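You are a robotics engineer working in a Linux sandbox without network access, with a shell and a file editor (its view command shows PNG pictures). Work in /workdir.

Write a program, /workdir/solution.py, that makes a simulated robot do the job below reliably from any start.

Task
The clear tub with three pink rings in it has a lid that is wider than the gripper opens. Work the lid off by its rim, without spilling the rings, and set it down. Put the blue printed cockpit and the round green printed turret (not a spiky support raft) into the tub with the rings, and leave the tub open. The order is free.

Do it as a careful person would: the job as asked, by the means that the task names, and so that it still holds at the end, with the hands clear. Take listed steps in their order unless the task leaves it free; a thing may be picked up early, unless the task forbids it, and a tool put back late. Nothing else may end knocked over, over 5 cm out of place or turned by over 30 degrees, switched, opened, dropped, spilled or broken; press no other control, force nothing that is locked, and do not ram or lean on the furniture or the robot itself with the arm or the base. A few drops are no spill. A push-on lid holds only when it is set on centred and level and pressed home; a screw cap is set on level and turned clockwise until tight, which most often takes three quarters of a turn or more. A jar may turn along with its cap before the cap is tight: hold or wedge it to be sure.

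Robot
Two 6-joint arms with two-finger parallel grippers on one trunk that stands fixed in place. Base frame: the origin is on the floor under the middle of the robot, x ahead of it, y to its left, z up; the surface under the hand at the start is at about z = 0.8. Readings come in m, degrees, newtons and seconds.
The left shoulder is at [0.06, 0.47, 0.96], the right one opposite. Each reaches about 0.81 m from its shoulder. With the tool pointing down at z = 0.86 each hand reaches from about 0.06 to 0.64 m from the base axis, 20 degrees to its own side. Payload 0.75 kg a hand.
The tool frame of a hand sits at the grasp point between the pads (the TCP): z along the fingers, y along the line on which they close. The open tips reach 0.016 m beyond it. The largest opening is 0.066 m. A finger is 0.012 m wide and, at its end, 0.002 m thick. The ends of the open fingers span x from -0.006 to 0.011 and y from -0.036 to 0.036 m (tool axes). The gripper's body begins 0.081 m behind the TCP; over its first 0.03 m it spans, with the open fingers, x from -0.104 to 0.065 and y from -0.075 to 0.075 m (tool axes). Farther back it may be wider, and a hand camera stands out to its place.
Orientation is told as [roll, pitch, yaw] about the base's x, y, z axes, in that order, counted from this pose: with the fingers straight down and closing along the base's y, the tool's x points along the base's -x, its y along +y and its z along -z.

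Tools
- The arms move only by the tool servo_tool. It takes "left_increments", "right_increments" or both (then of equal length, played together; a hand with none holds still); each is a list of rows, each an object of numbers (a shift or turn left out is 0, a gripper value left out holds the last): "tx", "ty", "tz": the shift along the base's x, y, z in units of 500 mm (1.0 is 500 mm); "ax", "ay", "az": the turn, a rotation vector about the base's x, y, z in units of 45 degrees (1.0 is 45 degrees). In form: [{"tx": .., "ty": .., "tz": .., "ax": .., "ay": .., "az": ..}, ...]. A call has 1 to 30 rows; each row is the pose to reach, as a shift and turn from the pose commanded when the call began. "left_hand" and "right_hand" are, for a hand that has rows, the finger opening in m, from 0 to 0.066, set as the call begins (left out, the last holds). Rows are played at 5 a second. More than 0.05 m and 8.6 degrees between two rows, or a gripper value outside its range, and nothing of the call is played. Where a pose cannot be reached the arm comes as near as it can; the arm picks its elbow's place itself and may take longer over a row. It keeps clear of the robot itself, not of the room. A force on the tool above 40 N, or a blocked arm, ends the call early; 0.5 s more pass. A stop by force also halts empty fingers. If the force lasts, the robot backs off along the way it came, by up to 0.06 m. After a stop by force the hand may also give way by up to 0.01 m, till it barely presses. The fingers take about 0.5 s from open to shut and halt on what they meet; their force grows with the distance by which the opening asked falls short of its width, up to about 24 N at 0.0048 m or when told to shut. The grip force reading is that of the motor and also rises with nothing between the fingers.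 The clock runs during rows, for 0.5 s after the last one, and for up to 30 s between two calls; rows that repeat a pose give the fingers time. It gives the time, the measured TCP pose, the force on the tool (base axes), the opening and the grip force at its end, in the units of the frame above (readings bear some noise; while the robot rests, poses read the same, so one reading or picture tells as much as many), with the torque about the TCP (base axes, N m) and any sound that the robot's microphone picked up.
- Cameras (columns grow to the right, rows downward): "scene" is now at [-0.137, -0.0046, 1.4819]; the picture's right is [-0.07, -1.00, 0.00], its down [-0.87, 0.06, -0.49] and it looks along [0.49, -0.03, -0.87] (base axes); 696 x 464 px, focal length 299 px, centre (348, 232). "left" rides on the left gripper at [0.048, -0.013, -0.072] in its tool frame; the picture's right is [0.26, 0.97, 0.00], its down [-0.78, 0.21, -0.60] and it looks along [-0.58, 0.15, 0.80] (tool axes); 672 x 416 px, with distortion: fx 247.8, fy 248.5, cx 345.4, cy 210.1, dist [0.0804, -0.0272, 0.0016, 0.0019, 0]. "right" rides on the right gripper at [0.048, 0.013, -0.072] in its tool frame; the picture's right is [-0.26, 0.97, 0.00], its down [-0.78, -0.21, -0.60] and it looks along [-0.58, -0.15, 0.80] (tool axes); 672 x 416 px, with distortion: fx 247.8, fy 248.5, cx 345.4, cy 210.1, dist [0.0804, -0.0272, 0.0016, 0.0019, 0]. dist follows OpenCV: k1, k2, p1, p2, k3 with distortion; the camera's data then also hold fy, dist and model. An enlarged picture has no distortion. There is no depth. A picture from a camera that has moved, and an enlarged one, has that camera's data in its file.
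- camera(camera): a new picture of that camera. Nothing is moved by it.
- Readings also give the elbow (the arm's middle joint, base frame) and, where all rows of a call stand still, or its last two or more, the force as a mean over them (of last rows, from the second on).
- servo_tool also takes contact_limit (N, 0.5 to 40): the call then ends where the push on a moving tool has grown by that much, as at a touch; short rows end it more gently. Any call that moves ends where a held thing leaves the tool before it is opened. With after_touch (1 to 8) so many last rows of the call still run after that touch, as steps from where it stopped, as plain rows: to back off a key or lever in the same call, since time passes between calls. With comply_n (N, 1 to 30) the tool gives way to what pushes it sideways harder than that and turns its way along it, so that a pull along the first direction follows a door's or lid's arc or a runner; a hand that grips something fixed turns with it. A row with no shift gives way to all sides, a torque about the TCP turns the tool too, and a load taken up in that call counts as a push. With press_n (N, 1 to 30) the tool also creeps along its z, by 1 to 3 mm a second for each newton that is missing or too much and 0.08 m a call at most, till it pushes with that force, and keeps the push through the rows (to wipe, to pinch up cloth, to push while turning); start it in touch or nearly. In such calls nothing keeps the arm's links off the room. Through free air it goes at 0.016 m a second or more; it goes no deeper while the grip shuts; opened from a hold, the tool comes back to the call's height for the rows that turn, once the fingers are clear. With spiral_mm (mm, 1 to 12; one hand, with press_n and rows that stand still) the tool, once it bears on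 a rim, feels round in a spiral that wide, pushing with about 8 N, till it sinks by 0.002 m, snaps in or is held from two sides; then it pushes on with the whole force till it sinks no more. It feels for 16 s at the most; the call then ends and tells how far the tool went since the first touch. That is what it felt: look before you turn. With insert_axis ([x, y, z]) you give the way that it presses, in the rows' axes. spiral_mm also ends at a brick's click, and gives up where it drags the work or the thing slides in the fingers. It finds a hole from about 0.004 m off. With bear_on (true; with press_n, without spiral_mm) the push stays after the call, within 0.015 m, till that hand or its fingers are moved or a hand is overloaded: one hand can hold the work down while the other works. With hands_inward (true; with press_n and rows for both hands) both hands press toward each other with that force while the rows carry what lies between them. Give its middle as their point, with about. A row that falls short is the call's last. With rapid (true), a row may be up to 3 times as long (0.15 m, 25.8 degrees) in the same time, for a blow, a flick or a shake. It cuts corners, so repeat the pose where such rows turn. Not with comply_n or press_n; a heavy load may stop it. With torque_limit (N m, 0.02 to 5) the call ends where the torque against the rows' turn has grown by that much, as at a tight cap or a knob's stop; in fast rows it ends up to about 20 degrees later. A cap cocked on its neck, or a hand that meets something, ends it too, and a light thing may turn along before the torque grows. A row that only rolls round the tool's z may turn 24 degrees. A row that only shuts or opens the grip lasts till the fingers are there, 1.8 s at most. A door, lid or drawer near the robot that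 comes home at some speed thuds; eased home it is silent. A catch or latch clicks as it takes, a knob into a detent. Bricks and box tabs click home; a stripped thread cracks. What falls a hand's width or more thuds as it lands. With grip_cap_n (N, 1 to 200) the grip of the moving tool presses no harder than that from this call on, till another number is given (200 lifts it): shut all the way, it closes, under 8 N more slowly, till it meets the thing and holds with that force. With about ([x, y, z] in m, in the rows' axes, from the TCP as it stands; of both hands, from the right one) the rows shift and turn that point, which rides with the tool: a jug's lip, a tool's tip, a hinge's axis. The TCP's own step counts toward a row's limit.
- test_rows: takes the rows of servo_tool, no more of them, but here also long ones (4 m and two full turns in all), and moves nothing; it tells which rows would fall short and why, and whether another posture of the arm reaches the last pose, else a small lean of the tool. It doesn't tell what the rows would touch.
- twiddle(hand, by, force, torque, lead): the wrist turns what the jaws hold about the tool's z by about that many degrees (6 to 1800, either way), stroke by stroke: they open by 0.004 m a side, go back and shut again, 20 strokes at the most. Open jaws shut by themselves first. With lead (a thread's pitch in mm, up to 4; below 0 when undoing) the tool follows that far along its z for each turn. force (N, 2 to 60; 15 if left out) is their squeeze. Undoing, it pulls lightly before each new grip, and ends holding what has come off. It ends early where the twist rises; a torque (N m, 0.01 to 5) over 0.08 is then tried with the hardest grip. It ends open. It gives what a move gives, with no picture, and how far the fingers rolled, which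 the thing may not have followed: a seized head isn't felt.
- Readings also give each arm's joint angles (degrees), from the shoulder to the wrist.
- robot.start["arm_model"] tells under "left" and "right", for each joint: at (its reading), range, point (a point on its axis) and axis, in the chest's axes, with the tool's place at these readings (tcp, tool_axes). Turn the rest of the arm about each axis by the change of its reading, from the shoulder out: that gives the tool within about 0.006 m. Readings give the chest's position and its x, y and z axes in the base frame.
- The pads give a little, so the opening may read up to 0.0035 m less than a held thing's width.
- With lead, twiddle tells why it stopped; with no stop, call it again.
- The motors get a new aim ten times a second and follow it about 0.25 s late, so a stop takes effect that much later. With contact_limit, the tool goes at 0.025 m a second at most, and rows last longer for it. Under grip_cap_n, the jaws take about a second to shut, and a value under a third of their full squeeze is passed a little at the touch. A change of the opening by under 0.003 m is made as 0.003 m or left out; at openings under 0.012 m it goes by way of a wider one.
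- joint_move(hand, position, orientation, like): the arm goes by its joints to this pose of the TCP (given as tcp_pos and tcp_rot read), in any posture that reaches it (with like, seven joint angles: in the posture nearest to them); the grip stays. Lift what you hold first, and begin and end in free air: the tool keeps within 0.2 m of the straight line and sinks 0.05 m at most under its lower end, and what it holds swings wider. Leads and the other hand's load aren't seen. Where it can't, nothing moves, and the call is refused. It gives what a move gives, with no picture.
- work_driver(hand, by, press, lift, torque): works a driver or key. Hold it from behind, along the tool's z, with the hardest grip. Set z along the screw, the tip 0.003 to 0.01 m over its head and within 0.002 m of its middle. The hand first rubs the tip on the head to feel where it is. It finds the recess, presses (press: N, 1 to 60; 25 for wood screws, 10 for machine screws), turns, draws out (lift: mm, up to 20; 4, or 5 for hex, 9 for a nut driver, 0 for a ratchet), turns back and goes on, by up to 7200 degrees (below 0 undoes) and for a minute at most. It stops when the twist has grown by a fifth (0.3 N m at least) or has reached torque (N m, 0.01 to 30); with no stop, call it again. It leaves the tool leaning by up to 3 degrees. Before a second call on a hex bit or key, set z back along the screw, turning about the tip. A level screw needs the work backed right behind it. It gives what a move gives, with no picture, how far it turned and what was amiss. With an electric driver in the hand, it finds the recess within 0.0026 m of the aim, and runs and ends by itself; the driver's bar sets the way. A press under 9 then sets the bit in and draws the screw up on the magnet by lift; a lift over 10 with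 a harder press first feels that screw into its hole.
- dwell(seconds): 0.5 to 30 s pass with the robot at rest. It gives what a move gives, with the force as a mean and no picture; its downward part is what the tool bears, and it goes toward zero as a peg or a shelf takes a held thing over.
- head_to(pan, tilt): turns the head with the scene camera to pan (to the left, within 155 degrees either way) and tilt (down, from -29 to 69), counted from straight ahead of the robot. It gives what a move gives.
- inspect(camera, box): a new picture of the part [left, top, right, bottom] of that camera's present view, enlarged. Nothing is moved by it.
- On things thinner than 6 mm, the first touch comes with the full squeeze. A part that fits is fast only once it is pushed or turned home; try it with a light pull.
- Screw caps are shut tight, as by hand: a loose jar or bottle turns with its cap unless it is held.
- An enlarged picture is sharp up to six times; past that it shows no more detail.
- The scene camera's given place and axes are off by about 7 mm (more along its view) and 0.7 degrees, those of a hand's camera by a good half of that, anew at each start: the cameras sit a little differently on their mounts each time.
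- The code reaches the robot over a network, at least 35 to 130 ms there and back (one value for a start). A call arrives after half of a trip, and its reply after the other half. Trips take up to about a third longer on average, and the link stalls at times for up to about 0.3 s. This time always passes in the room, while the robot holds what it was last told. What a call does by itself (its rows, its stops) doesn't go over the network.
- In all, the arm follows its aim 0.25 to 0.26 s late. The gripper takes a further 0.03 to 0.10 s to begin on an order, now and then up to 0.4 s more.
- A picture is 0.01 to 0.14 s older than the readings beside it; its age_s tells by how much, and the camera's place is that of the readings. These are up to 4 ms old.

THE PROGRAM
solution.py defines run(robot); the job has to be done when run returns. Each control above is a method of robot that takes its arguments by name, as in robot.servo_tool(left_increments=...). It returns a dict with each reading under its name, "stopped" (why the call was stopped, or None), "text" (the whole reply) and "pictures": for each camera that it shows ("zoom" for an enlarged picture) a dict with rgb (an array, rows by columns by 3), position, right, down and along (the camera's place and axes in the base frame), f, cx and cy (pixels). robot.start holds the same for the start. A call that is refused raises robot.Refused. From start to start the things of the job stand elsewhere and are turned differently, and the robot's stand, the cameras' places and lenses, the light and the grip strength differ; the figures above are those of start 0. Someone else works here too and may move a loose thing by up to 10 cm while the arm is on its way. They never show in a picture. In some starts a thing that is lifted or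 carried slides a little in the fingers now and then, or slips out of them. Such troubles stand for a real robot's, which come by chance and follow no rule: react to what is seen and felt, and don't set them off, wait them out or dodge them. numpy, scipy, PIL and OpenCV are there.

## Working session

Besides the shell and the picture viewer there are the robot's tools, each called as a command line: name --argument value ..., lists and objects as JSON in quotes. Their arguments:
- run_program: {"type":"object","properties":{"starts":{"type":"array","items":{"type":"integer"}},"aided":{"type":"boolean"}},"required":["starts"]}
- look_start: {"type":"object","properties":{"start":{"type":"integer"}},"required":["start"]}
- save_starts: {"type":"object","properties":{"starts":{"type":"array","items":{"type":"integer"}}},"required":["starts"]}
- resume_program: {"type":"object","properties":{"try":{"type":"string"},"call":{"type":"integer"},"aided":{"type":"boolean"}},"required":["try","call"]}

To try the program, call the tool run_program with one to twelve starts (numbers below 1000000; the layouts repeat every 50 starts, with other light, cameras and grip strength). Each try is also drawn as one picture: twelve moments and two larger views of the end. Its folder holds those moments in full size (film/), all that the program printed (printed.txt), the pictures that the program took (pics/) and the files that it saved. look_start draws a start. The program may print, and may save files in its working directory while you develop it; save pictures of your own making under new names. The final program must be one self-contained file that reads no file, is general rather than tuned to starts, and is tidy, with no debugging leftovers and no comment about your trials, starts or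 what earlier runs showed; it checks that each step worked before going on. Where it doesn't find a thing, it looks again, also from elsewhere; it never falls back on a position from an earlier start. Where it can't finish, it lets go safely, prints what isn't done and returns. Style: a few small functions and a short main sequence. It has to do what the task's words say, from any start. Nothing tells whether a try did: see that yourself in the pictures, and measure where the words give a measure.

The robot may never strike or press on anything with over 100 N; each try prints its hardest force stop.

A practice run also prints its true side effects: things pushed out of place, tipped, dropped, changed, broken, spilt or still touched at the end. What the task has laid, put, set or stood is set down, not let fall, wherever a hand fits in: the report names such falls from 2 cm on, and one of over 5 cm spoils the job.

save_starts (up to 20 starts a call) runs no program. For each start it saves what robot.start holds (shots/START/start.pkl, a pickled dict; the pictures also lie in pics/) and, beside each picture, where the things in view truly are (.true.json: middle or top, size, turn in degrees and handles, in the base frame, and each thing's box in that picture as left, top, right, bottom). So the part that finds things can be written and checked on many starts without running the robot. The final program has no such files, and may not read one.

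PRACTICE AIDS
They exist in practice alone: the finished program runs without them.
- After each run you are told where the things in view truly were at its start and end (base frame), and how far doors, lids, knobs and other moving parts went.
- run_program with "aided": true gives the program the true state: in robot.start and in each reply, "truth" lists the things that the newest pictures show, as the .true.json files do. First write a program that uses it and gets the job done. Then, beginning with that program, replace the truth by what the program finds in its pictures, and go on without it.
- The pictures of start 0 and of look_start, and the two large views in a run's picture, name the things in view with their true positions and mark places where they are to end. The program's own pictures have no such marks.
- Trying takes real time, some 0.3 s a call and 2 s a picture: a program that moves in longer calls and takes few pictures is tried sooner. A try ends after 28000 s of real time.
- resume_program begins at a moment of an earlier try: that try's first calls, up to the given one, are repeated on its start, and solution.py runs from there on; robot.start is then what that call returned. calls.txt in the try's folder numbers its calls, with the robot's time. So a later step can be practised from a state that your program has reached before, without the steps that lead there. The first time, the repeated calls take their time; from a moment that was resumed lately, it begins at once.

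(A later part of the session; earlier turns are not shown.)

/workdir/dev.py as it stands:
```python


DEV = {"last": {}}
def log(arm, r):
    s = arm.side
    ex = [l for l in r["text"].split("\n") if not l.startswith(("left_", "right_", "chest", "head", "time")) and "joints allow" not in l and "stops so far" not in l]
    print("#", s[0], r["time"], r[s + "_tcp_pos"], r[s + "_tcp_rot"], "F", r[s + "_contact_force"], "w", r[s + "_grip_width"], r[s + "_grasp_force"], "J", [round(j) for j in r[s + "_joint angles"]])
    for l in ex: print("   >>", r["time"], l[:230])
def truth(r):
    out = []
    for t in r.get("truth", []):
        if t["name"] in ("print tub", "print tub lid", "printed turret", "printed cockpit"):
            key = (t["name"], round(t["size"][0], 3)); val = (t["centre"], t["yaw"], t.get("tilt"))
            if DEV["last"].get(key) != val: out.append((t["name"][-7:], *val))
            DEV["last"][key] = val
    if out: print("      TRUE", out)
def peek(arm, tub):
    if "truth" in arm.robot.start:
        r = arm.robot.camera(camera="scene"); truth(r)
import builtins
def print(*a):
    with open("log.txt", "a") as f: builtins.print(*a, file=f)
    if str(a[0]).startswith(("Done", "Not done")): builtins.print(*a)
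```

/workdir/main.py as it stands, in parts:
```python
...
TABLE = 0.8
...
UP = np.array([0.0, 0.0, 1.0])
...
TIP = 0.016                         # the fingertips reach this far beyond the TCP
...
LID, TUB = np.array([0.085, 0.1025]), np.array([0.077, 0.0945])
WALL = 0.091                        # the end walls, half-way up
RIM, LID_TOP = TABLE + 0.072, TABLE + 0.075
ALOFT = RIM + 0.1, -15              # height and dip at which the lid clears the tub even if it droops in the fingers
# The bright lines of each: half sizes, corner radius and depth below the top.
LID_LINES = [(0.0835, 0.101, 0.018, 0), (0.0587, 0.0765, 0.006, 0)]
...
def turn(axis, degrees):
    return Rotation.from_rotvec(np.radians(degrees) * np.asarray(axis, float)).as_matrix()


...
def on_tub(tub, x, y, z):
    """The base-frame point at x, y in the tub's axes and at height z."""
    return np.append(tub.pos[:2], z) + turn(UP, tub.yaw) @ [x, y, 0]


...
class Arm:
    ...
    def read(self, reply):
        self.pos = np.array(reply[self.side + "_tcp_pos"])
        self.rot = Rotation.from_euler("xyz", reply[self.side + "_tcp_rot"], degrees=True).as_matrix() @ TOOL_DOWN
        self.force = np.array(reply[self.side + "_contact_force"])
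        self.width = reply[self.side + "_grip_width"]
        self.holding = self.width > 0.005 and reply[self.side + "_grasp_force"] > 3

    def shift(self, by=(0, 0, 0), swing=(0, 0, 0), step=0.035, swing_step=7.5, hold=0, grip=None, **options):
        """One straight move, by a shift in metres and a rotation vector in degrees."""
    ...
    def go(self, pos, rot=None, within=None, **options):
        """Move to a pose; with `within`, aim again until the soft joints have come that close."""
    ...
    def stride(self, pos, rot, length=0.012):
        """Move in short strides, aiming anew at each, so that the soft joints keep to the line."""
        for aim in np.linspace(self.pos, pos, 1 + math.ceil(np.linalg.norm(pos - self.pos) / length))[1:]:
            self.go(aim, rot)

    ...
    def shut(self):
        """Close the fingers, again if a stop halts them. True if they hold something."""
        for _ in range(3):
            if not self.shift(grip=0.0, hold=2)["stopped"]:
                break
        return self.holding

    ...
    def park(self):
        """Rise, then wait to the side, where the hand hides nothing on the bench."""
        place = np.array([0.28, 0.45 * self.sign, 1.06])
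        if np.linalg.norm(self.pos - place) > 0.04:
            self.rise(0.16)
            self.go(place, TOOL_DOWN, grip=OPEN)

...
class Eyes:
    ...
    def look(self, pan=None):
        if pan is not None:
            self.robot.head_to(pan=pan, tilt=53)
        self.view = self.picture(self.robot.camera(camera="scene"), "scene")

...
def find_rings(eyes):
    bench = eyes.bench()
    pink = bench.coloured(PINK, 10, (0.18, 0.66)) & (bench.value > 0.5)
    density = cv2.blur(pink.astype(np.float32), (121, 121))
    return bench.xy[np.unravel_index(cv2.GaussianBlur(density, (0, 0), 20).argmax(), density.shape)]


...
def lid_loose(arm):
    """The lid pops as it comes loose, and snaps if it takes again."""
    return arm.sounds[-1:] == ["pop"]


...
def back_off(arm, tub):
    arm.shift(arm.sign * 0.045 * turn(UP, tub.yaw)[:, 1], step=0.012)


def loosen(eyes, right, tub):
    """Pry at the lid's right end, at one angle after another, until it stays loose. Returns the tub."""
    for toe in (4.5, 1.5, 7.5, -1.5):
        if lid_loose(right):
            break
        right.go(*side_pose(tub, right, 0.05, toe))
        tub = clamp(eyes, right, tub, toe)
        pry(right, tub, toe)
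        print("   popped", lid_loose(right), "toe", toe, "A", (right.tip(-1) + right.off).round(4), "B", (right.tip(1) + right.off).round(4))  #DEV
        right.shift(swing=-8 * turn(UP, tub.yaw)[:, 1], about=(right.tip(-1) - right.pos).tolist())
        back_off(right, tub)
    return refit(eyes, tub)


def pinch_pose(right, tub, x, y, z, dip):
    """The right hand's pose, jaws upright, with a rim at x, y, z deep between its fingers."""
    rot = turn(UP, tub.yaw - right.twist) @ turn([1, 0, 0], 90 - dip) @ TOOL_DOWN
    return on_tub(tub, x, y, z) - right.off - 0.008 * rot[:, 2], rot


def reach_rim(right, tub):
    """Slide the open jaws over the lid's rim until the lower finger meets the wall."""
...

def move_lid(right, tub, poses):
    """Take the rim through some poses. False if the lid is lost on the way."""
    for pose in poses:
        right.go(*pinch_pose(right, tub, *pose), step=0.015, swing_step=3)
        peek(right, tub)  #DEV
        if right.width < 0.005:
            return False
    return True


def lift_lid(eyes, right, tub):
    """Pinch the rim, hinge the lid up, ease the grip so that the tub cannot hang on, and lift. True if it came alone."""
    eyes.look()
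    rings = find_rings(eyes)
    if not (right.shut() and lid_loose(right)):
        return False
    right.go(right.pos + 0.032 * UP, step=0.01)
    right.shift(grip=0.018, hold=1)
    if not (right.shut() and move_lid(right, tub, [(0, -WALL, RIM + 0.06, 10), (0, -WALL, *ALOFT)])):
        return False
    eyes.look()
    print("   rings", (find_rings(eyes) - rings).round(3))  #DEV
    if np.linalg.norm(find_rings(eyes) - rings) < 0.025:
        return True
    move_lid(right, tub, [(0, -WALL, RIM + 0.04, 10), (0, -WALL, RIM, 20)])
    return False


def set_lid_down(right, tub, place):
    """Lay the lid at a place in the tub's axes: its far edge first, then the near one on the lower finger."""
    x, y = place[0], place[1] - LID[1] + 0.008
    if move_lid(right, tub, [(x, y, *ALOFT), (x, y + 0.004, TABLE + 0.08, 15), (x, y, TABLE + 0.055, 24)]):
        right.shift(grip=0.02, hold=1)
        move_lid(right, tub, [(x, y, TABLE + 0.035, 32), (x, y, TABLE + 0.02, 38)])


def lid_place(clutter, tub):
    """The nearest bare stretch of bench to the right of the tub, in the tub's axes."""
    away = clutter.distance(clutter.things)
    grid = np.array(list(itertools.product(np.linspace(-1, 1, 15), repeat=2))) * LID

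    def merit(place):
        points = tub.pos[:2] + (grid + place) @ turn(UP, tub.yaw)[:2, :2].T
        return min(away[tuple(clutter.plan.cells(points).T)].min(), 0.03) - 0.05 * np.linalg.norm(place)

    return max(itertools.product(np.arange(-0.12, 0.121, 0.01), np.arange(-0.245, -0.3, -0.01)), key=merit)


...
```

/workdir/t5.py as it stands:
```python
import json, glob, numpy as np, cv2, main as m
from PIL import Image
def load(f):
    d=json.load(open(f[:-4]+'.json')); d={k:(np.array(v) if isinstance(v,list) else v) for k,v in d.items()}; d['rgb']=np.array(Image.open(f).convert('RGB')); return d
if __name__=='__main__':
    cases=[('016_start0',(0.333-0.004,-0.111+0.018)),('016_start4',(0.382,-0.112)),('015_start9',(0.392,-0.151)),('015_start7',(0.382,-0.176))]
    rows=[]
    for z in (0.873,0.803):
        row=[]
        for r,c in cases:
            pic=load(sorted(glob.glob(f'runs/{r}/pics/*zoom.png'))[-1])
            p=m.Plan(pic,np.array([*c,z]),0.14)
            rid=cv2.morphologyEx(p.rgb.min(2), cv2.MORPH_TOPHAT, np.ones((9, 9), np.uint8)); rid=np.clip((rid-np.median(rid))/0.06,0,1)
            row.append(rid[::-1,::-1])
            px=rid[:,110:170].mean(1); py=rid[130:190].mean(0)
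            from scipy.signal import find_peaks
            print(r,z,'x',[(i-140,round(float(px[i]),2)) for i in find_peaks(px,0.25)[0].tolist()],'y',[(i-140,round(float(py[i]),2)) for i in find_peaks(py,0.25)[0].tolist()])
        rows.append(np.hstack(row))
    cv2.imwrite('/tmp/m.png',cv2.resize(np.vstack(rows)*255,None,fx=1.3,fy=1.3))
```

```bash
cd /workdir && ls runs/032_start160 runs/032_start160/film; grep -n "popped" runs/032_start160/log.txt; awk 'NR>=1' runs/032_start160/log.txt | grep -n "" | sed -n '60,130p' | cut -c1-260
```

```text
runs/032_start160:
calls.txt
film
film.png
log.txt
pics
printed.txt
solution.py

runs/032_start160/film:
00_0s.png
01_13s.png
02_35s.png
03_62s.png
04_85s.png
05_112s.png
06_121s.png
07_130s.png
08_146s.png
09_182s.png
10_211s.png
11_237s.png
70:   popped False toe 4.5 A [ 0.4634 -0.293   0.8446] B [ 0.4032 -0.3022  0.8694]
99:   popped True toe 1.5 A [ 0.4717 -0.2918  0.8436] B [ 0.4098 -0.2969  0.866 ]
60:# r 65.1 [0.4273, -0.3062, 0.8606] [17.4, -60.0, 83.3] F [-13.8, -17.0, 4.1] w 0.0658 0.0 J [-1, 32, 0, 107, 61, 77, -130]
61:   A [ 0.464  -0.2953  0.8448] B [ 0.3996 -0.3049  0.8546]
62:# r 66.1 [0.4273, -0.3056, 0.8622] [24.7, -59.7, 77.1] F [-13.0, -16.0, 3.8] w 0.0658 0.1 J [-1, 33, 0, 105, 60, 80, -126]
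63:   A [ 0.4631 -0.2945  0.8447] B [ 0.3995 -0.3043  0.8586]
64:# r 67.1 [0.4287, -0.305, 0.8634] [31.5, -58.7, 71.1] F [-13.0, -16.5, 4.8] w 0.0658 0.1 J [-1, 34, 0, 103, 60, 82, -122]
65:   A [ 0.4636 -0.294   0.8441] B [ 0.401  -0.3036  0.862 ]
66:# r 68.0 [0.4292, -0.3046, 0.8649] [37.6, -57.4, 65.8] F [-12.2, -16.5, 5.8] w 0.0658 0.1 J [-1, 35, 0, 102, 59, 84, -118]
67:   A [ 0.4631 -0.2937  0.844 ] B [ 0.4017 -0.3032  0.8656]
68:# r 69.0 [0.4304, -0.3038, 0.8668] [42.5, -56.1, 61.5] F [-13.8, -17.4, 5.3] w 0.0658 0.1 J [-1, 36, 0, 100, 59, 85, -115]
69:   A [ 0.4634 -0.293   0.8446] B [ 0.4032 -0.3022  0.8694]
70:   popped False toe 4.5 A [ 0.4634 -0.293   0.8446] B [ 0.4032 -0.3022  0.8694]
71:# r 69.9 [0.4297, -0.3044, 0.8556] [32.5, -58.2, 70.4] F [17.4, -18.9, -5.0] w 0.066 0.1 J [-1, 36, 0, 103, 60, 81, -122]
72:# r 71.3 [0.4214, -0.329, 0.8583] [32.0, -59.7, 73.2] F [3.9, 0.9, -4.8] w 0.066 0.1 J [-4, 36, 0, 103, 56, 85, -125]
73:# r 72.5 [0.4206, -0.3565, 0.8452] [1.4, -59.9, 95.1] F [13.0, -1.8, -8.5] w 0.066 0.0 J [-9, 31, 0, 112, 60, 75, -143]
74:# r 73.2 [0.422, -0.3482, 0.8456] [-0.6, -59.8, 95.8] F [13.1, -2.6, -7.5] w 0.066 0.0 J [-8, 30, 0, 113, 62, 73, -143]
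75:# r 74.0 [0.4206, -0.3329, 0.8476] [-0.8, -60.4, 96.7] F [7.5, -2.5, -7.7] w 0.066 0.1 J [-5, 30, 0, 114, 63, 72, -143]
76:# r 74.7 [0.4213, -0.3258, 0.8476] [0.0, -59.9, 95.7] F [11.8, -2.2, -8.0] w 0.066 0.1 J [-4, 30, 0, 114, 64, 72, -142]
77:# r 75.5 [0.4215, -0.3188, 0.8474] [0.1, -59.9, 95.7] F [9.8, -2.3, -6.6] w 0.066 0.1 J [-3, 30, 0, 114, 65, 71, -142]
78:# r 78.6 [0.4233, -0.315, 0.8476] [0.2, -59.7, 95.0] F [9.8, -5.5, -7.6] w 0.066 0.1 J [-2, 30, 0, 114, 65, 70, -141]
79:# r 79.4 [0.4243, -0.3132, 0.8476] [0.2, -59.7, 94.6] F [9.0, -7.3, -5.9] w 0.066 0.0 J [-2, 30, 0, 114, 66, 70, -141]
80:# r 80.2 [0.4251, -0.3109, 0.8478] [0.3, -59.6, 94.3] F [7.9, -9.3, -5.8] w 0.0658 0.0 J [-2, 30, 0, 114, 66, 70, -141]
81:# r 80.9 [0.426, -0.309, 0.8476] [0.1, -59.4, 94.1] F [11.6, -10.4, -6.4] w 0.0658 0.2 J [-2, 30, 0, 114, 66, 69, -141]
82:# r 81.7 [0.4273, -0.3079, 0.8476] [0.1, -59.4, 93.7] F [12.4, -13.8, -6.1] w 0.0658 0.0 J [-1, 30, 0, 114, 67, 69, -141]
83:# r 82.4 [0.4281, -0.307, 0.8474] [0.2, -59.3, 93.3] F [9.6, -16.7, -5.4] w 0.066 0.1 J [-1, 30, 0, 114, 67, 68, -140]
84:      TRUE [('int tub', [0.432, -0.204, 0.836], -89.0, 0), ('tub lid', [0.432, -0.204, 0.87], -89.0, 0)]
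85:# r 85.0 [0.4286, -0.3064, 0.852] [-0.7, -59.7, 95.4] F [-8.9, -11.7, 1.1] w 0.066 0.1 J [-1, 30, 0, 113, 66, 70, -140]
86:# r 85.9 [0.431, -0.3046, 0.857] [5.0, -60.0, 90.6] F [-11.4, -13.7, 4.0] w 0.066 0.0 J [-1, 30, 0, 111, 65, 71, -136]
87:   A [ 0.47   -0.2955  0.8444] B [ 0.4043 -0.3012  0.8472]
88:# r 86.9 [0.4319, -0.3033, 0.8585] [11.8, -59.9, 84.6] F [-13.1, -14.8, 4.5] w 0.066 0.0 J [-1, 31, 0, 109, 64, 73, -132]
89:   A [ 0.4704 -0.2943  0.844 ] B [ 0.4049 -0.2998  0.8508]
90:# r 87.8 [0.4333, -0.3027, 0.8601] [18.8, -59.3, 78.3] F [-13.6, -15.8, 3.1] w 0.066 0.1 J [-1, 32, 0, 108, 63, 75, -128]
91:   A [ 0.4711 -0.2938  0.8437] B [ 0.4062 -0.2991  0.8546]
92:# r 88.8 [0.4339, -0.3016, 0.8618] [25.1, -58.7, 72.9] F [-12.8, -16.4, 4.3] w 0.066 0.1 J [-1, 32, 0, 106, 62, 77, -124]
93:   A [ 0.4709 -0.2927  0.8438] B [ 0.4067 -0.298   0.8583]
94:# r 89.7 [0.4359, -0.301, 0.8637] [30.9, -57.4, 67.8] F [-13.0, -18.0, 5.0] w 0.066 0.1 J [0, 33, 0, 104, 62, 78, -120]
95:   A [ 0.472  -0.2922  0.8439] B [ 0.4088 -0.2973  0.8622]
96:# r 90.7 [0.4367, -0.3006, 0.8652] [37.1, -55.9, 62.6] F [-12.1, -17.4, 4.7] w 0.066 0.1 J [0, 34, 0, 103, 61, 80, -116]
97:   >> 90.7 heard: pop
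98:   A [ 0.4717 -0.2918  0.8436] B [ 0.4098 -0.2969  0.866 ]
99:   popped True toe 1.5 A [ 0.4717 -0.2918  0.8436] B [ 0.4098 -0.2969  0.866 ]
100:# r 91.6 [0.4347, -0.3005, 0.8558] [25.4, -58.5, 73.2] F [13.5, -19.0, -1.2] w 0.0656 0.0 J [0, 34, 0, 105, 62, 77, -124]
101:# r 93.0 [0.4264, -0.3262, 0.8578] [25.5, -59.3, 75.4] F [-2.1, 1.1, -1.8] w 0.066 0.1 J [-4, 34, 0, 106, 59, 80, -127]
102:      TRUE [('int tub', [0.424, -0.212, 0.836], -87.0, 0), ('tub lid', [0.423, -0.212, 0.871], -87.0, 0)]
103:# r 97.5 [0.4341, -0.3616, 0.8849] [69.5, 0.2, 6.9] F [14.1, -2.0, -8.9] w 0.046 0.1 J [-11, 32, 0, 107, 63, 86, -52]
104:# r 98.3 [0.4331, -0.3557, 0.8845] [70.1, 0.5, 6.0] F [14.8, -4.1, -7.8] w 0.046 0.1 J [-10, 32, 0, 109, 65, 85, -52]
105:# r 99.0 [0.4328, -0.3448, 0.8826] [70.1, 0.0, 6.0] F [12.4, -3.4, -6.7] w 0.046 0.0 J [-9, 32, 0, 109, 66, 84, -52]
106:# r 99.8 [0.4308, -0.3368, 0.8805] [69.7, -0.1, 6.6] F [12.2, -3.0, -6.4] w 0.046 0.1 J [-8, 32, 0, 110, 66, 83, -52]
107:# r 100.5 [0.43, -0.3281, 0.8786] [69.8, 0.1, 6.2] F [14.3, -3.6, -8.5] w 0.046 0.0 J [-6, 32, 0, 110, 68, 82, -53]
108:# r 101.4 [0.4305, -0.3185, 0.8807] [70.3, -0.1, 6.3] F [13.3, -2.8, -7.2] w 0.046 0.1 J [-5, 32, 0, 110, 69, 81, -52]
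109:# r 102.1 [0.4299, -0.3094, 0.8793] [70.2, -0.1, 6.1] F [12.2, -3.6, -8.5] w 0.046 0.2 J [-4, 32, 0, 111, 70, 80, -52]
110:# r 104.5 [0.4309, -0.3044, 0.8791] [70.0, -0.1, 5.6] F [7.9, -6.8, -6.5] w 0.046 0.2 J [-3, 31, 0, 111, 71, 79, -52]
111:# l 105.8 [0.4363, -0.0629, 0.8199] [-2.7, -50.2, -85.9] F [16.5, -16.8, -9.0] w 0.0561 0.1 J [45, 52, 0, 68, 62, 37, -86]
112:# l 108.0 [0.4409, -0.0661, 0.9679] [-3.2, -50.0, -85.2] F [0.3, -1.0, -7.8] w 0.0561 0.1 J [45, 41, 0, 58, 44, 50, -62]
113:# l 111.8 [0.2832, 0.4452, 1.0884] [1.4, -1.3, -2.2] F [2.7, -1.2, -8.4] w 0.066 0.1 J [8, -26, 0, 110, -2, 95, 5]
114:# r 113.4 [0.4293, -0.2997, 0.8804] [70.1, -0.1, 6.0] F [6.7, -2.5, -0.3] w 0.0132 28.2 J [-2, 31, 0, 111, 71, 79, -52]
115:# r 114.7 [0.4294, -0.2991, 0.9096] [70.0, 0.3, 5.7] F [3.1, 1.2, -7.1] w 0.0112 27.6 J [-2, 27, 0, 111, 71, 80, -48]
116:# r 116.3 [0.4293, -0.2992, 0.91] [70.0, 0.1, 5.8] F [2.0, 0.4, 0.5] w 0.0183 0.2 J [-2, 27, 0, 111, 70, 80, -48]
117:# r 117.6 [0.4293, -0.2992, 0.9099] [70.0, 0.5, 5.7] F [-0.3, 0.4, -0.5] w 0.011 28.4 J [-2, 27, 0, 111, 70, 80, -47]
118:# r 119.0 [0.4293, -0.303, 0.9427] [79.3, -1.0, 6.1] F [-8.5, 1.6, -0.2] w 0.0101 28.0 J [-4, 27, 0, 111, 75, 89, -49]
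119:      TRUE [('int tub', [0.425, -0.198, 0.836], -87.0, 0), ('tub lid', [0.425, -0.2, 0.924], -88.0, 10)]
120:# r 121.4 [0.4319, -0.3048, 0.9774] [104.8, -0.4, 5.4] F [-12.3, 0.2, 5.7] w 0.0084 28.0 J [-4, 35, 0, 110, 91, 108, -54]
121:      TRUE [('tub lid', [0.428, -0.211, 0.927], -89.0, 31)]
122:   rings [-0.005 -0.008]
123:# r 125.5 [0.4405, -0.5041, 0.9745] [105.7, -0.7, 5.8] F [-12.7, 9.2, 5.7] w 0.0084 28.5 J [-29, 44, 0, 92, 75, 126, -46]
124:   >> 125.5 right hand out of reach, approached as far as the arm can: row 15 (row 15: joint 5 at its end (1 is at the shoulder); short by 0.017 m and 1.0 degrees)
125:      TRUE [('int tub', [0.425, -0.237, 0.836], -87.0, 0), ('tub lid', [0.433, -0.41, 0.925], -89.0, 31)]
126:# r 128.4 [0.4407, -0.5464, 0.8846] [75.3, 0.9, 6.6] F [-10.2, 8.1, 5.7] w 0.0099 28.1 J [-34, 45, 0, 85, 51, 108, -51]
127:      TRUE [('int tub', [0.422, -0.246, 0.836], -87.0, 0), ('tub lid', [0.431, -0.437, 0.877], -88.0, 3)]
128:# r 129.9 [0.4424, -0.5538, 0.8616] [68.6, 0.8, 6.0] F [-6.8, 4.5, 0.4] w 0.0 19.9 J [-34, 45, 0, 85, 47, 103, -52]
129:   >> 129.9 stopped in row 4 (right hand): the held thing left the tool; the commanded pose is now the measured one
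130:      TRUE [('int tub', [0.423, -0.249, 0.836], -87.0, 0), ('tub lid', [0.438, -0.418, 0.842], -85.0, 21)]
```

```bash
cd /workdir && cat x5.py; cat t20.py; cat mont.py; sed -n 1,200p runs/032_start160/calls.txt | cut -c1-150 | sed -n 55,100p
```

```text
def run(robot):
    r = robot.camera(camera="scene"); truth(r)
    robot.inspect(camera="scene", box=[330, 150, 630, 350])
    robot.camera(camera="right")
    builtins.print([(t["name"], t["centre"], t["yaw"], t.get("tilt")) for t in r["truth"] if "tub" in t["name"]])
import sys; sys.path.insert(0,'/workdir')
import numpy as np, cv2, glob, re, main as m
from t5 import load
out=[]
for d in sys.argv[1:]:
    log=open(f'runs/{d}/log.txt').read().split('\n')
    i=[k for k,l in enumerate(log) if 'rings' in l][0]
    j=max(k for k in range(i) if log[k].startswith('# r'))
    t=float(log[j].split()[2]); w=log[j].split(' w ')[1].split()[0]
    pos=np.array(eval(re.search(r'\[.*?\]',log[j]).group(0)))
    calls=[l.split() for l in open(f'runs/{d}/calls.txt')]
    n=[int(c[0]) for c in calls if c[-1]=='camera' and float(c[1])>=t-0.05][0]
    pics=sorted(glob.glob(f'runs/{d}/pics/*_scene.png'))
    import json
    best=min(pics,key=lambda p: abs(int(p[-13:-10])-n-2))
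    P=load(best); u,v=m.project(P,pos+[0,0.09,-0.05]); u,v=int(u),int(v)
    im=cv2.imread(best)[v-60:v+60,u-80:u+80]; im=cv2.resize(im,None,fx=2.4,fy=2.4,interpolation=cv2.INTER_CUBIC)
    cv2.putText(im,f'{d} w={w} {best[-13:-10]}',(3,14),0,0.5,(0,255,255)); out.append(im)
while len(out)%4: out.append(0*out[0])
cv2.imwrite('/tmp/a.png',np.vstack([np.hstack(out[i:i+4]) for i in range(0,len(out),4)]))
import sys
from PIL import Image, ImageDraw
out=sys.argv[1]; cols=int(sys.argv[2]); sc=float(sys.argv[3]); fs=sys.argv[4:]
ims=[Image.open(f).convert('RGB') for f in fs]
ims=[i.resize((int(i.width*sc),int(i.height*sc)),Image.LANCZOS) for i in ims]
w=max(i.width for i in ims); h=max(i.height for i in ims)
W=Image.new('RGB',(w*cols,h*((len(ims)+cols-1)//cols)))
for k,i in enumerate(ims):
    ImageDraw.Draw(i).text((3,3),fs[k].replace('runs/','').replace('/pics',''),fill=(255,255,0))
    W.paste(i,((k%cols)*w,(k//cols)*h))
W.save(out)
55 65.1 s servo_tool
56 66.1 s servo_tool
57 67.1 s servo_tool
58 68.0 s servo_tool
59 69.0 s servo_tool
60 69.9 s servo_tool
61 71.3 s servo_tool
62 72.5 s servo_tool
63 73.2 s servo_tool
64 74.0 s servo_tool
65 74.7 s servo_tool
66 75.5 s servo_tool
67 78.6 s servo_tool
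68 79.4 s servo_tool
69 80.2 s servo_tool
70 80.9 s servo_tool
71 81.7 s servo_tool
72 82.4 s servo_tool
73 82.5 s inspect
74 85.0 s servo_tool
75 85.9 s servo_tool
76 86.9 s servo_tool
77 87.8 s servo_tool
78 88.8 s servo_tool
79 89.7 s servo_tool
80 90.7 s servo_tool
81 91.6 s servo_tool
82 93.0 s servo_tool
83 93.0 s inspect
84 97.5 s servo_tool
85 98.3 s servo_tool
86 99.0 s servo_tool
87 99.8 s servo_tool
88 100.5 s servo_tool
89 101.4 s servo_tool
90 102.1 s servo_tool
91 104.5 s servo_tool
92 105.8 s servo_tool
93 108.0 s servo_tool
94 111.8 s servo_tool
95 111.8 s camera
96 113.4 s servo_tool
97 114.7 s servo_tool
98 116.3 s servo_tool
99 117.6 s servo_tool
100 119.0 s servo_tool
```

```bash
cd /workdir && cp main.py main_032.py && python - <<'E'
s=open('main.py').read()
old=s[s.index('def move_lid('):s.index('def lid_place(')]
new='''def move_lid(right, tub, poses):
    """Take the lid's near edge, DEEP between the fingers, through some poses. False if the lid is lost on the way."""
    for pose in poses:
        right.go(*pinch_pose(right, tub, *pose, DEEP), step=0.015, swing_step=3)
        peek(right, tub)  #DEV
        if right.width < 0.005:
            return False
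    return True


def grip_lid(left, right, tub):
    """Pinch the rim and hinge the lid up, then slide the eased fingers farther over it while the left hand backs it."""
    reach_rim(right, tub)
    left.shift(0.012 * turn(UP, tub.yaw)[:, 1])
    peek(right, tub)  #DEV
    if not (right.shut() and lid_loose(right)):
        return False
    peek(right, tub)  #DEV
    right.go(right.pos + 0.032 * UP, step=0.01)
    peek(right, tub)  #DEV
    right.shift(grip=0.024, hold=1)
    peek(right, tub)  #DEV
    right.go(*pinch_pose(right, tub, 0, -WALL, RIM + 0.045, 12), step=0.01, swing_step=3)
    peek(right, tub)  #DEV
    right.stride(*pinch_pose(right, tub, 0, -WALL, RIM + 0.045, 12, DEEP + 0.005))
    peek(right, tub)  #DEV
    return right.shut()


def lift_lid(eyes, right, tub):
    """Lift the held lid. True if it came alone; if the rings came along, it is put back."""
    eyes.look()
    rings = find_rings(eyes)
    if not move_lid(right, tub, [(0, -WALL, RIM + 0.06, 5), (0, -WALL, *ALOFT)]):
        return False
    eyes.look()
    print("   rings", (find_rings(eyes) - rings).round(3))  #DEV
    if np.linalg.norm(find_rings(eyes) - rings) < 0.025:
        return True
    move_lid(right, tub, [(0, -WALL, RIM + 0.04, 10), (0, -WALL, RIM + 0.015, 15)])
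    return False


def set_lid_down(right, tub, place):
    """Lay the lid at a place in the tub's axes: its far edge first, then the near one on the lower finger."""
    x, y = place[0], place[1] - LID[1]
    if move_lid(right, tub, [(x, y, *ALOFT), (x, y + 0.004, TABLE + 0.08, 15), (x, y, TABLE + 0.06, 20)]):
        right.shift(grip=0.034, hold=1)
        peek(right, tub)  #DEV
        for depth, height, dip in ((DEEP - 0.015, 0.05, 28), (0.012, 0.033, 34), (0.012, 0.024, 38)):
            right.go(*pinch_pose(right, tub, x, y, TABLE + height, dip, depth), step=0.01, swing_step=3)
            peek(right, tub)  #DEV


'''
s=s.replace(old,new)
s=s.replace('''def pinch_pose(right, tub, x, y, z, dip):
    """The right hand's pose, jaws upright, with a rim at x, y, z deep between its fingers."""''','''def pinch_pose(right, tub, x, y, z, dip, depth=0.008):
    """The right hand's pose, jaws upright, with a rim at x, y, z lying `depth` behind its fingertips."""''')
s=s.replace("return on_tub(tub, x, y, z) - right.off - 0.008 * rot[:, 2], rot","return on_tub(tub, x, y, z) - right.off + (depth - TIP) * rot[:, 2], rot")
s=s.replace('''    if lid_loose(right):
        reach_rim(right, tub)
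    back_off(left, tub)
    left.park()
    if lid_loose(right) and lift_lid(eyes, right, tub):
        set_lid_down(right, tub, place)
    right.shift(0.012 * UP - 0.04 * turn(UP, tub.yaw)[:, 1], step=0.008, grip=0.026)
''','''    held = lid_loose(right) and grip_lid(left, right, tub)
    back_off(left, tub)
    left.park()
    if held and lift_lid(eyes, right, tub):
        set_lid_down(right, tub, place)
    right.shift(0.012 * UP - 0.06 * turn(UP, tub.yaw)[:, 1], step=0.008, grip=0.034)
    peek(right, tub)  #DEV
''')
s=s.replace('''ALOFT = RIM + 0.1, -15              # height and dip at which the lid clears the tub even if it droops in the fingers
''','''DEEP = 0.04                         # the fingers reach this far over the lid while they carry it
ALOFT = RIM + 0.08, -5              # height and dip at which the lid clears the tub even if it droops in the fingers
''')
open('main.py','w').write(s)
E
cat > lidonly.py <<'E'


def load_tub(eyes, left, right):
    pass
E
cat main.py dev.py lidonly.py > solution.py; python -c "import solution"
```

```text
(no output)
```

run_program --starts '[160,153]' --aided true

```text
start 160: the program ran to its end; ended at 129 s after 116 calls; force stops 0; side effects: none; picture: runs/033_start160/film.png
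truly, at the start (base frame, m): print tub middle [0.43, -0.2, 0.836], turned -90.0 degrees; printed cockpit middle [0.336, 0.071, 0.812], turned -162.0 degrees; printed turret middle [0.557, -0.052, 0.814], turned -82.0 degrees; printed collar middle [0.394, -0.149, 0.825], turned -91.0 degrees; print tub lid middle [0.43, -0.2, 0.87], turned -90.0 degrees; printed collar middle [0.393, -0.201, 0.825], turned -91.0 degrees; printed collar middle [0.393, -0.253, 0.825], turned -91.0 degrees; support raft middle [0.585, 0.105, 0.81], turned -110.0 degrees; turret print middle [0.69, 0.032, 0.921], turned -90.0 degrees; cockpit print middle [0.69, -0.03, 0.918], turned -90.0 degrees; loaded build plate middle [0.69, 0.0, 0.856], turned -90.0 degrees
truly, at the end (base frame, m): print tub middle [0.429, -0.2, 0.836], turned -89.0 degrees; printed cockpit middle [0.336, 0.071, 0.812], turned -162.0 degrees; printed turret middle [0.557, -0.052, 0.814], turned -82.0 degrees; print tub lid middle [0.432, -0.538, 0.805], turned -90.0 degrees; printed collar middle [0.392, -0.253, 0.825], turned -90.0 degrees; printed collar middle [0.393, -0.201, 0.825], turned -90.0 degrees; support raft middle [0.585, -0.425, 0.812], turned -50.0 degrees; printed collar middle [0.393, -0.149, 0.825], turned -90.0 degrees; masking tape middle [0.59, -0.575, 0.809], turned -90.0 degrees
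truly, parts that move: kitchen scale tare button slides from 0 (shut) to 2 (open) mm: -0 at the start, -0 to -0 on the way, -0 at the end; stirrer knob turns from 0 (shut) to 180 (open) degrees: 0 at the start, 0 to 0 on the way, 0 at the end
Done: the lid is off and set down, and the cockpit and the turret are in the tub.

start 153: the program ran to its end; ended at 190 s after 156 calls; force stops 0; side effects: print tub was pushed out of place; picture: runs/033_start153/film.png
truly, at the start (base frame, m): print tub middle [0.33, -0.1, 0.836], turned -90.0 degrees; printed cockpit middle [0.245, 0.162, 0.812], turned -73.0 degrees; printed turret middle [0.466, 0.134, 0.814], turned 128.0 degrees; print tub lid middle [0.33, -0.1, 0.87], turned -90.0 degrees; printed collar middle [0.293, -0.101, 0.825], turned -91.0 degrees; printed collar middle [0.294, -0.049, 0.825], turned -91.0 degrees; printed collar middle [0.293, -0.153, 0.825], turned -91.0 degrees; support raft middle [0.485, 0.205, 0.81], turned -110.0 degrees; cockpit print middle [0.59, 0.07, 0.918], turned -90.0 degrees; turret print middle [0.59, 0.132, 0.921], turned -90.0 degrees; loaded build plate middle [0.59, 0.1, 0.856], turned -90.0 degrees; plastic scraper middle [0.548, -0.06, 0.803], turned -15.0 degrees; printed hull middle [0.55, -0.23, 0.815], turned -90.0 degrees; support raft middle [0.485, -0.325, 0.812], turned -50.0 degrees; printed cockpit middle [0.57, 0.31, 0.814], turned -70.0 degrees
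truly, at the end (base frame, m): print tub middle [0.314, -0.294, 0.836], turned -96.0 degrees; printed cockpit middle [0.245, 0.162, 0.812], turned -73.0 degrees; printed turret middle [0.466, 0.134, 0.814], turned 128.0 degrees; printed collar middle [0.273, -0.331, 0.825], turned -97.0 degrees; printed collar middle [0.278, -0.286, 0.826], turned -97.0 degrees; print tub lid middle [0.322, -0.208, 0.871], turned -87.0 degrees; printed collar middle [0.283, -0.239, 0.825], turned -97.0 degrees; masking tape middle [0.49, -0.475, 0.809], turned -90.0 degrees; support raft middle [0.485, -0.325, 0.812], turned -50.0 degrees; sponge middle [0.51, -0.56, 0.816]; beaker middle [0.59, -0.4, 0.845], turned -90.0 degrees; stirring bar middle [0.61, -0.53, 0.805], turned -70.0 degrees; steel parts tray middle [0.57, 0.35, 0.81], turned -88.0 degrees; printed collar middle [0.52, 0.66, 0.813], turned -50.0 degrees; printed hull middle [0.55, -0.23, 0.815], turned -90.0 degrees; support raft middle [0.485, 0.205, 0.81], turned -110.0 degrees
truly, parts that move: kitchen scale tare button slides from 0 (shut) to 2 (open) mm: -0 at the start, -0 to -0 on the way, -0 at the end
Not done: both parts are in the open tub, but I do not see the lid lying flat on the bench
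```

```bash
cd /workdir && cat > lid.sh <<'E'
for d in "$@"; do echo == $d; awk '/popped True/{f=1} f' runs/$d/log.txt | head -${N:-70} | sed -E 's/ J \[.*//; s/ F \[[^]]*\]//' | cut -c1-170; done
E
chmod +x lid.sh; ./lid.sh 033_start160 033_start153
```

```text
== 033_start160
   popped True toe 4.5 A [ 0.4661 -0.3013  0.8384] B [ 0.4061 -0.3092  0.8647]
# r 73.1 [0.4309, -0.3113, 0.8532] [33.2, -58.0, 68.7] w 0.066 0.1
# r 74.4 [0.4214, -0.3353, 0.8544] [32.8, -58.8, 71.7] w 0.066 0.0
      TRUE [('int tub', [0.43, -0.212, 0.836], -90.0, 0), ('tub lid', [0.43, -0.212, 0.871], -90.0, 0)]
# r 79.0 [0.4305, -0.3615, 0.8872] [69.7, 0.2, 4.0] w 0.046 0.1
# r 79.7 [0.4304, -0.3557, 0.8844] [69.8, 0.7, 1.8] w 0.046 0.1
# r 80.5 [0.4306, -0.345, 0.8844] [69.9, -0.4, 2.6] w 0.046 0.0
# r 81.2 [0.4313, -0.336, 0.8841] [69.8, -0.8, 2.8] w 0.046 0.0
# r 82.0 [0.4316, -0.3278, 0.8849] [70.2, -0.2, 2.5] w 0.046 0.0
# r 82.8 [0.4311, -0.3183, 0.8832] [70.1, -0.2, 2.6] w 0.046 0.1
# r 83.5 [0.431, -0.308, 0.8821] [69.9, -0.3, 2.7] w 0.046 0.1
# r 85.9 [0.4328, -0.3066, 0.8814] [69.9, -0.3, 2.0] w 0.0458 0.1
# l 86.6 [0.4384, -0.0949, 0.8183] [-2.6, -50.2, -85.9] w 0.0561 0.2
      TRUE [('int tub', [0.43, -0.206, 0.836], -90.0, 0), ('tub lid', [0.43, -0.206, 0.871], -90.0, 0)]
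# r 88.0 [0.4307, -0.3011, 0.8811] [69.9, -0.1, 2.5] w 0.0132 28.6
      TRUE [('int tub', [0.429, -0.199, 0.836], -89.0, 0), ('tub lid', [0.429, -0.199, 0.873], -90.0, 2)]
# r 89.5 [0.4302, -0.3, 0.9013] [69.9, 1.5, 2.1] w 0.0117 27.8
      TRUE [('int tub', [0.429, -0.199, 0.836], -90.0, 0), ('tub lid', [0.429, -0.198, 0.883], -90.0, 8)]
# r 90.7 [0.4291, -0.3004, 0.9011] [69.7, 1.6, 2.3] w 0.0238 0.6
      TRUE [('tub lid', [0.428, -0.199, 0.881], -90.0, 7)]
# r 92.1 [0.4292, -0.3021, 0.9285] [77.8, -1.0, 2.8] w 0.0238 0.2
      TRUE [('tub lid', [0.428, -0.197, 0.894], -90.0, 15)]
# r 92.9 [0.4289, -0.2955, 0.9291] [78.2, -0.4, 3.0] w 0.0238 0.4
# r 93.7 [0.4309, -0.2844, 0.9226] [78.0, -0.2, 2.5] w 0.0238 0.1
# r 94.4 [0.4305, -0.277, 0.9194] [78.0, -0.5, 2.4] w 0.0238 0.3
# r 95.2 [0.4289, -0.2678, 0.9156] [77.8, -0.1, 2.6] w 0.0238 0.2
      TRUE [('tub lid', [0.429, -0.179, 0.886], -90.0, 13)]
# r 96.6 [0.4288, -0.267, 0.9147] [78.1, 0.4, 2.5] w 0.0077 27.3
# l 97.9 [0.4377, -0.0501, 0.822] [-2.8, -50.5, -85.6] w 0.0561 0.0
# l 100.1 [0.4433, -0.0538, 0.9655] [-3.2, -50.2, -85.0] w 0.0561 0.0
# l 103.8 [0.2819, 0.4461, 1.0906] [1.5, -1.0, -2.1] w 0.066 0.2
# r 105.3 [0.427, -0.2692, 0.9308] [84.3, 0.2, 2.9] w 0.0066 28.1
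      TRUE [('int tub', [0.429, -0.2, 0.836], -89.0, 0), ('tub lid', [0.427, -0.181, 0.904], -90.0, 15)]
# r 106.7 [0.4286, -0.2729, 0.9555] [95.3, 0.2, 2.3] w 0.0066 28.1
      TRUE [('tub lid', [0.429, -0.182, 0.947], -90.0, 5)]
   rings [0.002 0.012]
# r 111.3 [0.4299, -0.5255, 0.9597] [95.8, 0.0, 2.4] w 0.0066 28.3
      TRUE [('tub lid', [0.426, -0.436, 0.951], -90.0, 5)]
# r 113.3 [0.4296, -0.53, 0.881] [75.4, 0.1, 2.6] w 0.0068 27.8
      TRUE [('tub lid', [0.427, -0.447, 0.844], -90.0, 21)]
# r 114.3 [0.43, -0.5294, 0.8586] [70.5, 0.5, 2.1] w 0.0101 28.7
      TRUE [('tub lid', [0.427, -0.443, 0.831], -90.0, 15)]
# r 115.6 [0.4288, -0.5282, 0.8534] [69.5, -0.5, 3.0] w 0.0341 0.3
      TRUE [('tub lid', [0.426, -0.445, 0.824], -90.0, 10)]
# r 116.8 [0.4241, -0.5382, 0.836] [63.7, 2.3, 3.2] w 0.0341 0.6
      TRUE [('tub lid', [0.424, -0.45, 0.815], -91.0, 5)]
# r 118.0 [0.4298, -0.5555, 0.8368] [56.3, -0.1, 2.7] w 0.0341 0.1
      TRUE [('tub lid', [0.427, -0.465, 0.815], -90.0, 5)]
# r 119.0 [0.433, -0.5603, 0.8319] [51.2, -0.8, 2.9] w 0.0341 0.3
      TRUE [('tub lid', [0.43, -0.471, 0.813], -89.0, 4)]
# r 121.2 [0.4351, -0.6173, 0.853] [50.0, -2.0, 3.0] w 0.0341 0.1
      TRUE [('tub lid', [0.432, -0.529, 0.823], -90.0, 10)]
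# r 123.0 [0.4354, -0.6197, 0.9556] [51.2, -0.3, 3.0] w 0.0341 0.0
# r 123.8 [0.4368, -0.6184, 0.9721] [50.2, -2.1, 2.7] w 0.0341 0.1
# r 125.9 [0.2846, -0.4515, 1.0747] [-1.0, -0.7, 1.3] w 0.066 0.1
      TRUE [('tub lid', [0.432, -0.538, 0.805], -90.0, 0)]
   tub Tub(pos=array([ 0.413, -0.206,  0.874]), yaw=np.float64(1.0), score=np.float32(0.1232501), covered=True) Tub(pos=array([ 0.435, -0.2  ,  0.874]), yaw=np.float64(0.
   LID 0.46736687 [ 0.002 -0.076  0.   ] -1.0
Done: the lid is off and set down, and the cockpit and the turret are in the tub.
== 033_start153
   popped True toe 4.5 A [ 0.3473 -0.1962  0.836 ] B [ 0.2825 -0.2003  0.8473]
# r 67.6 [0.3369, -0.2161, 0.8539] [5.2, -60.1, 89.8] w 0.0655 0.0
# r 69.0 [0.3294, -0.2505, 0.8498] [5.7, -60.5, 90.6] w 0.066 0.1
      TRUE [('int tub', [0.334, -0.11, 0.836], -89.0, 0), ('tub lid', [0.334, -0.11, 0.871], -89.0, 0)]
# r 74.2 [0.3483, -0.266, 0.8969] [68.9, -0.1, 0.5] w 0.046 0.2
# r 75.0 [0.3509, -0.2598, 0.9008] [70.1, -0.9, -0.6] w 0.046 0.1
# r 75.8 [0.3465, -0.2501, 0.893] [70.1, -0.1, -0.1] w 0.046 0.1
# r 76.6 [0.3452, -0.2415, 0.8854] [70.0, 0.3, -0.1] w 0.046 0.1
# r 77.4 [0.3455, -0.2331, 0.8841] [69.8, 0.2, -0.4] w 0.046 0.1
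# r 78.1 [0.3454, -0.2226, 0.886] [69.9, 0.0, -0.3] w 0.046 0.1
# r 78.9 [0.3481, -0.214, 0.8884] [70.2, -0.5, -0.1] w 0.046 0.0
# r 81.3 [0.349, -0.2126, 0.8882] [70.1, -0.4, -0.3] w 0.046 0.3
# l 82.1 [0.3461, 0.0043, 0.8404] [-0.3, -51.2, -88.3] w 0.056 0.1
      TRUE [('int tub', [0.335, -0.107, 0.836], -90.0, 0), ('tub lid', [0.335, -0.108, 0.871], -90.0, 0)]
# r 83.5 [0.349, -0.2098, 0.8888] [70.3, -0.7, -0.2] w 0.0133 32.9
      TRUE [('int tub', [0.335, -0.1, 0.836], -89.0, 0), ('tub lid', [0.335, -0.1, 0.876], -89.0, 3)]
# r 85.0 [0.3485, -0.209, 0.9109] [70.3, 1.1, -0.4] w 0.012 33.0
      TRUE [('tub lid', [0.335, -0.099, 0.888], -89.0, 9)]
# r 86.1 [0.3486, -0.2097, 0.9102] [69.7, 1.1, -0.3] w 0.024 0.1
      TRUE [('tub lid', [0.335, -0.1, 0.882], -89.0, 8)]
# r 87.4 [0.3496, -0.2065, 0.9372] [78.2, -1.5, -0.3] w 0.024 0.7
      TRUE [('tub lid', [0.335, -0.095, 0.895], -89.0, 16)]
# r 88.3 [0.3468, -0.2003, 0.9346] [78.1, 0.0, -0.2] w 0.024 0.1
# r 89.1 [0.3478, -0.19, 0.9294] [78.0, 0.3, -0.3] w 0.024 0.5
# r 89.8 [0.3479, -0.181, 0.9248] [78.2, 0.1, -0.2] w 0.024 0.1
# r 90.6 [0.347, -0.1718, 0.9216] [77.8, -0.1, -0.1] w 0.024 0.0
      TRUE [('tub lid', [0.333, -0.088, 0.889], -90.0, 13)]
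# r 92.1 [0.3486, -0.1705, 0.9237] [78.4, -1.1, 0.0] w 0.0058 33.3
# l 93.5 [0.3453, 0.0507, 0.8363] [-1.1, -50.9, -87.7] w 0.056 0.0
# l 95.4 [0.347, 0.0503, 0.9662] [-1.8, -50.7, -86.9] w 0.056 0.1
# l 98.8 [0.2805, 0.4455, 1.0789] [0.8, -0.9, -1.9] w 0.066 0.0
# r 100.3 [0.3483, -0.1744, 0.9384] [84.2, 0.4, -0.3] w 0.0039 33.0
      TRUE [('int tub', [0.334, -0.102, 0.836], -90.0, 0), ('tub lid', [0.333, -0.09, 0.909], -89.0, 16)]
# r 102.6 [0.3504, -0.2348, 0.9415] [84.2, 2.1, -0.4] w 0.0339 0.3
      TRUE [('int tub', [0.335, -0.129, 0.836], -89.0, 0), ('tub lid', [0.331, -0.13, 0.897], -89.0, 16)]
# r 103.6 [0.3494, -0.2352, 0.9608] [84.3, 2.3, -0.3] w 0.0339 0.4
# r 106.6 [0.2821, -0.4493, 1.0634] [1.1, 1.6, 1.8] w 0.0659 0.0
      TRUE [('int tub', [0.31, -0.333, 0.836], -97.0, 0), ('tub lid', [0.308, -0.304, 0.875], -98.0, 3)]
   tub Tub(pos=array([ 0.308, -0.301,  0.874]), yaw=np.float64(-5.5), score=np.float32(0.28184283), covered=True) Tub(pos=array([ 0.304, -0.327,  0.874]), yaw=np.float64(
   lid place (np.float64(0.0999999999999999), np.float64(-0.275))
# l 113.8 [0.3404, -0.1813, 0.9762] [-1.6, -51.5, -92.1] w 0.056 0.0
# l 114.7 [0.3362, -0.2077, 0.9477] [-0.2, -52.2, -94.5] w 0.056 0.1
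# r 118.1 [0.3188, -0.4297, 0.993] [0.5, -61.4, 82.5] w 0.0659 0.1
# r 119.1 [0.3279, -0.413, 0.9573] [-1.6, -60.2, 84.9] w 0.0659 0.0
   now Tub(pos=array([ 0.308, -0.3  ,  0.874]), yaw=np.float64(-5.5), score=np.float32(0.29306918), covered=True)
# l 121.4 [0.3357, -0.2081, 0.9469] [-0.1, -52.2, -94.7] w 0.056 0.0
   >> 121.4 left hand out of reach, approached as far as the arm can: row 1 (row 1: the arm is stretched; short by 0.018 m and 0.0 degrees)
# l 122.2 [0.3365, -0.209, 0.9445] [0.0, -52.3, -94.7] w 0.056 0.0
   >> 122.2 left hand out of reach, approached as far as the arm can: row 1 (row 1: joint 2 at its end (1 is at the shoulder); short by 0.03 m and 0.0 degrees)
# l 123.4 [0.3362, -0.21, 0.9372] [-0.2, -52.1, -94.6] w 0.056 0.1
   >> 123.4 left hand out of reach, approached as far as the arm can: row 3 (row 3: joint 2 at its end (1 is at the shoulder); short by 0.0 m and 0.0 degrees)
# r 124.2 [0.3291, -0.4051, 0.9453] [0.0, -60.2, 83.2] w 0.0659 0.0
# r 124.9 [0.3279, -0.3982, 0.9348] [0.5, -60.0, 82.9] w 0.0659 0.1
# r 125.7 [0.3283, -0.3896, 0.9232] [-0.5, -59.8, 83.9] w 0.0659 0.2
# r 129.3 [0.33, -0.3882, 0.9065] [-2.0, -60.3, 85.0] w 0.0659 0.1
      TRUE [('tub lid', [0.309, -0.304, 0.877], -98.0, 0)]
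   now Tub(pos=array([ 0.309, -0.302,  0.874]), yaw=np.float64(-6.5), score=np.float32(0.36234647), covered=True)
   tips [array([ 0.3952092 , -0.23375084]), array([ 0.3323342 , -0.22669727])]
   CAL left [ 0.0289 -0.004  -0.0476] -1.6 0.0073
   tips [array([ 0.3526908 , -0.37127773]), array([ 0.28864794, -0.36710631])]
   CAL right [-0.0114  0.0023 -0.0184] 3.0 -0.0017
# l 131.5 [0.3354, -0.2084, 0.9352] [-0.6, -51.3, -94.1] w 0.056 0.0
   >> 131.5 left hand out of reach, approached as far as the arm can: row 1 (row 1: the arm is stretched; short by 0.022 m and 0.0 degrees)
# l 133.2 [0.3107, -0.1235, 0.9652] [-0.3, -51.6, -94.3] w 0.056 0.0
# l 134.2 [0.3122, -0.1194, 0.944] [2.3, -53.9, -95.6] w 0.056 0.1
# r 135.0 [0.3254, -0.3871, 0.9289] [3.4, -60.2, 80.0] w 0.0659 0.0
# r 136.2 [0.2867, -0.4778, 0.9408] [-1.2, -60.5, 82.9] w 0.0659 0.0
# r 137.1 [0.2863, -0.4845, 0.8926] [-2.6, -59.2, 84.1] w 0.0659 0.0
      TRUE [('tub lid', [0.308, -0.304, 0.875], -98.0, 3)]
   now Tub(pos=array([ 0.308, -0.3  ,  0.874]), yaw=np.float64(-6.0), score=np.float32(0.2868824), covered=True)
```

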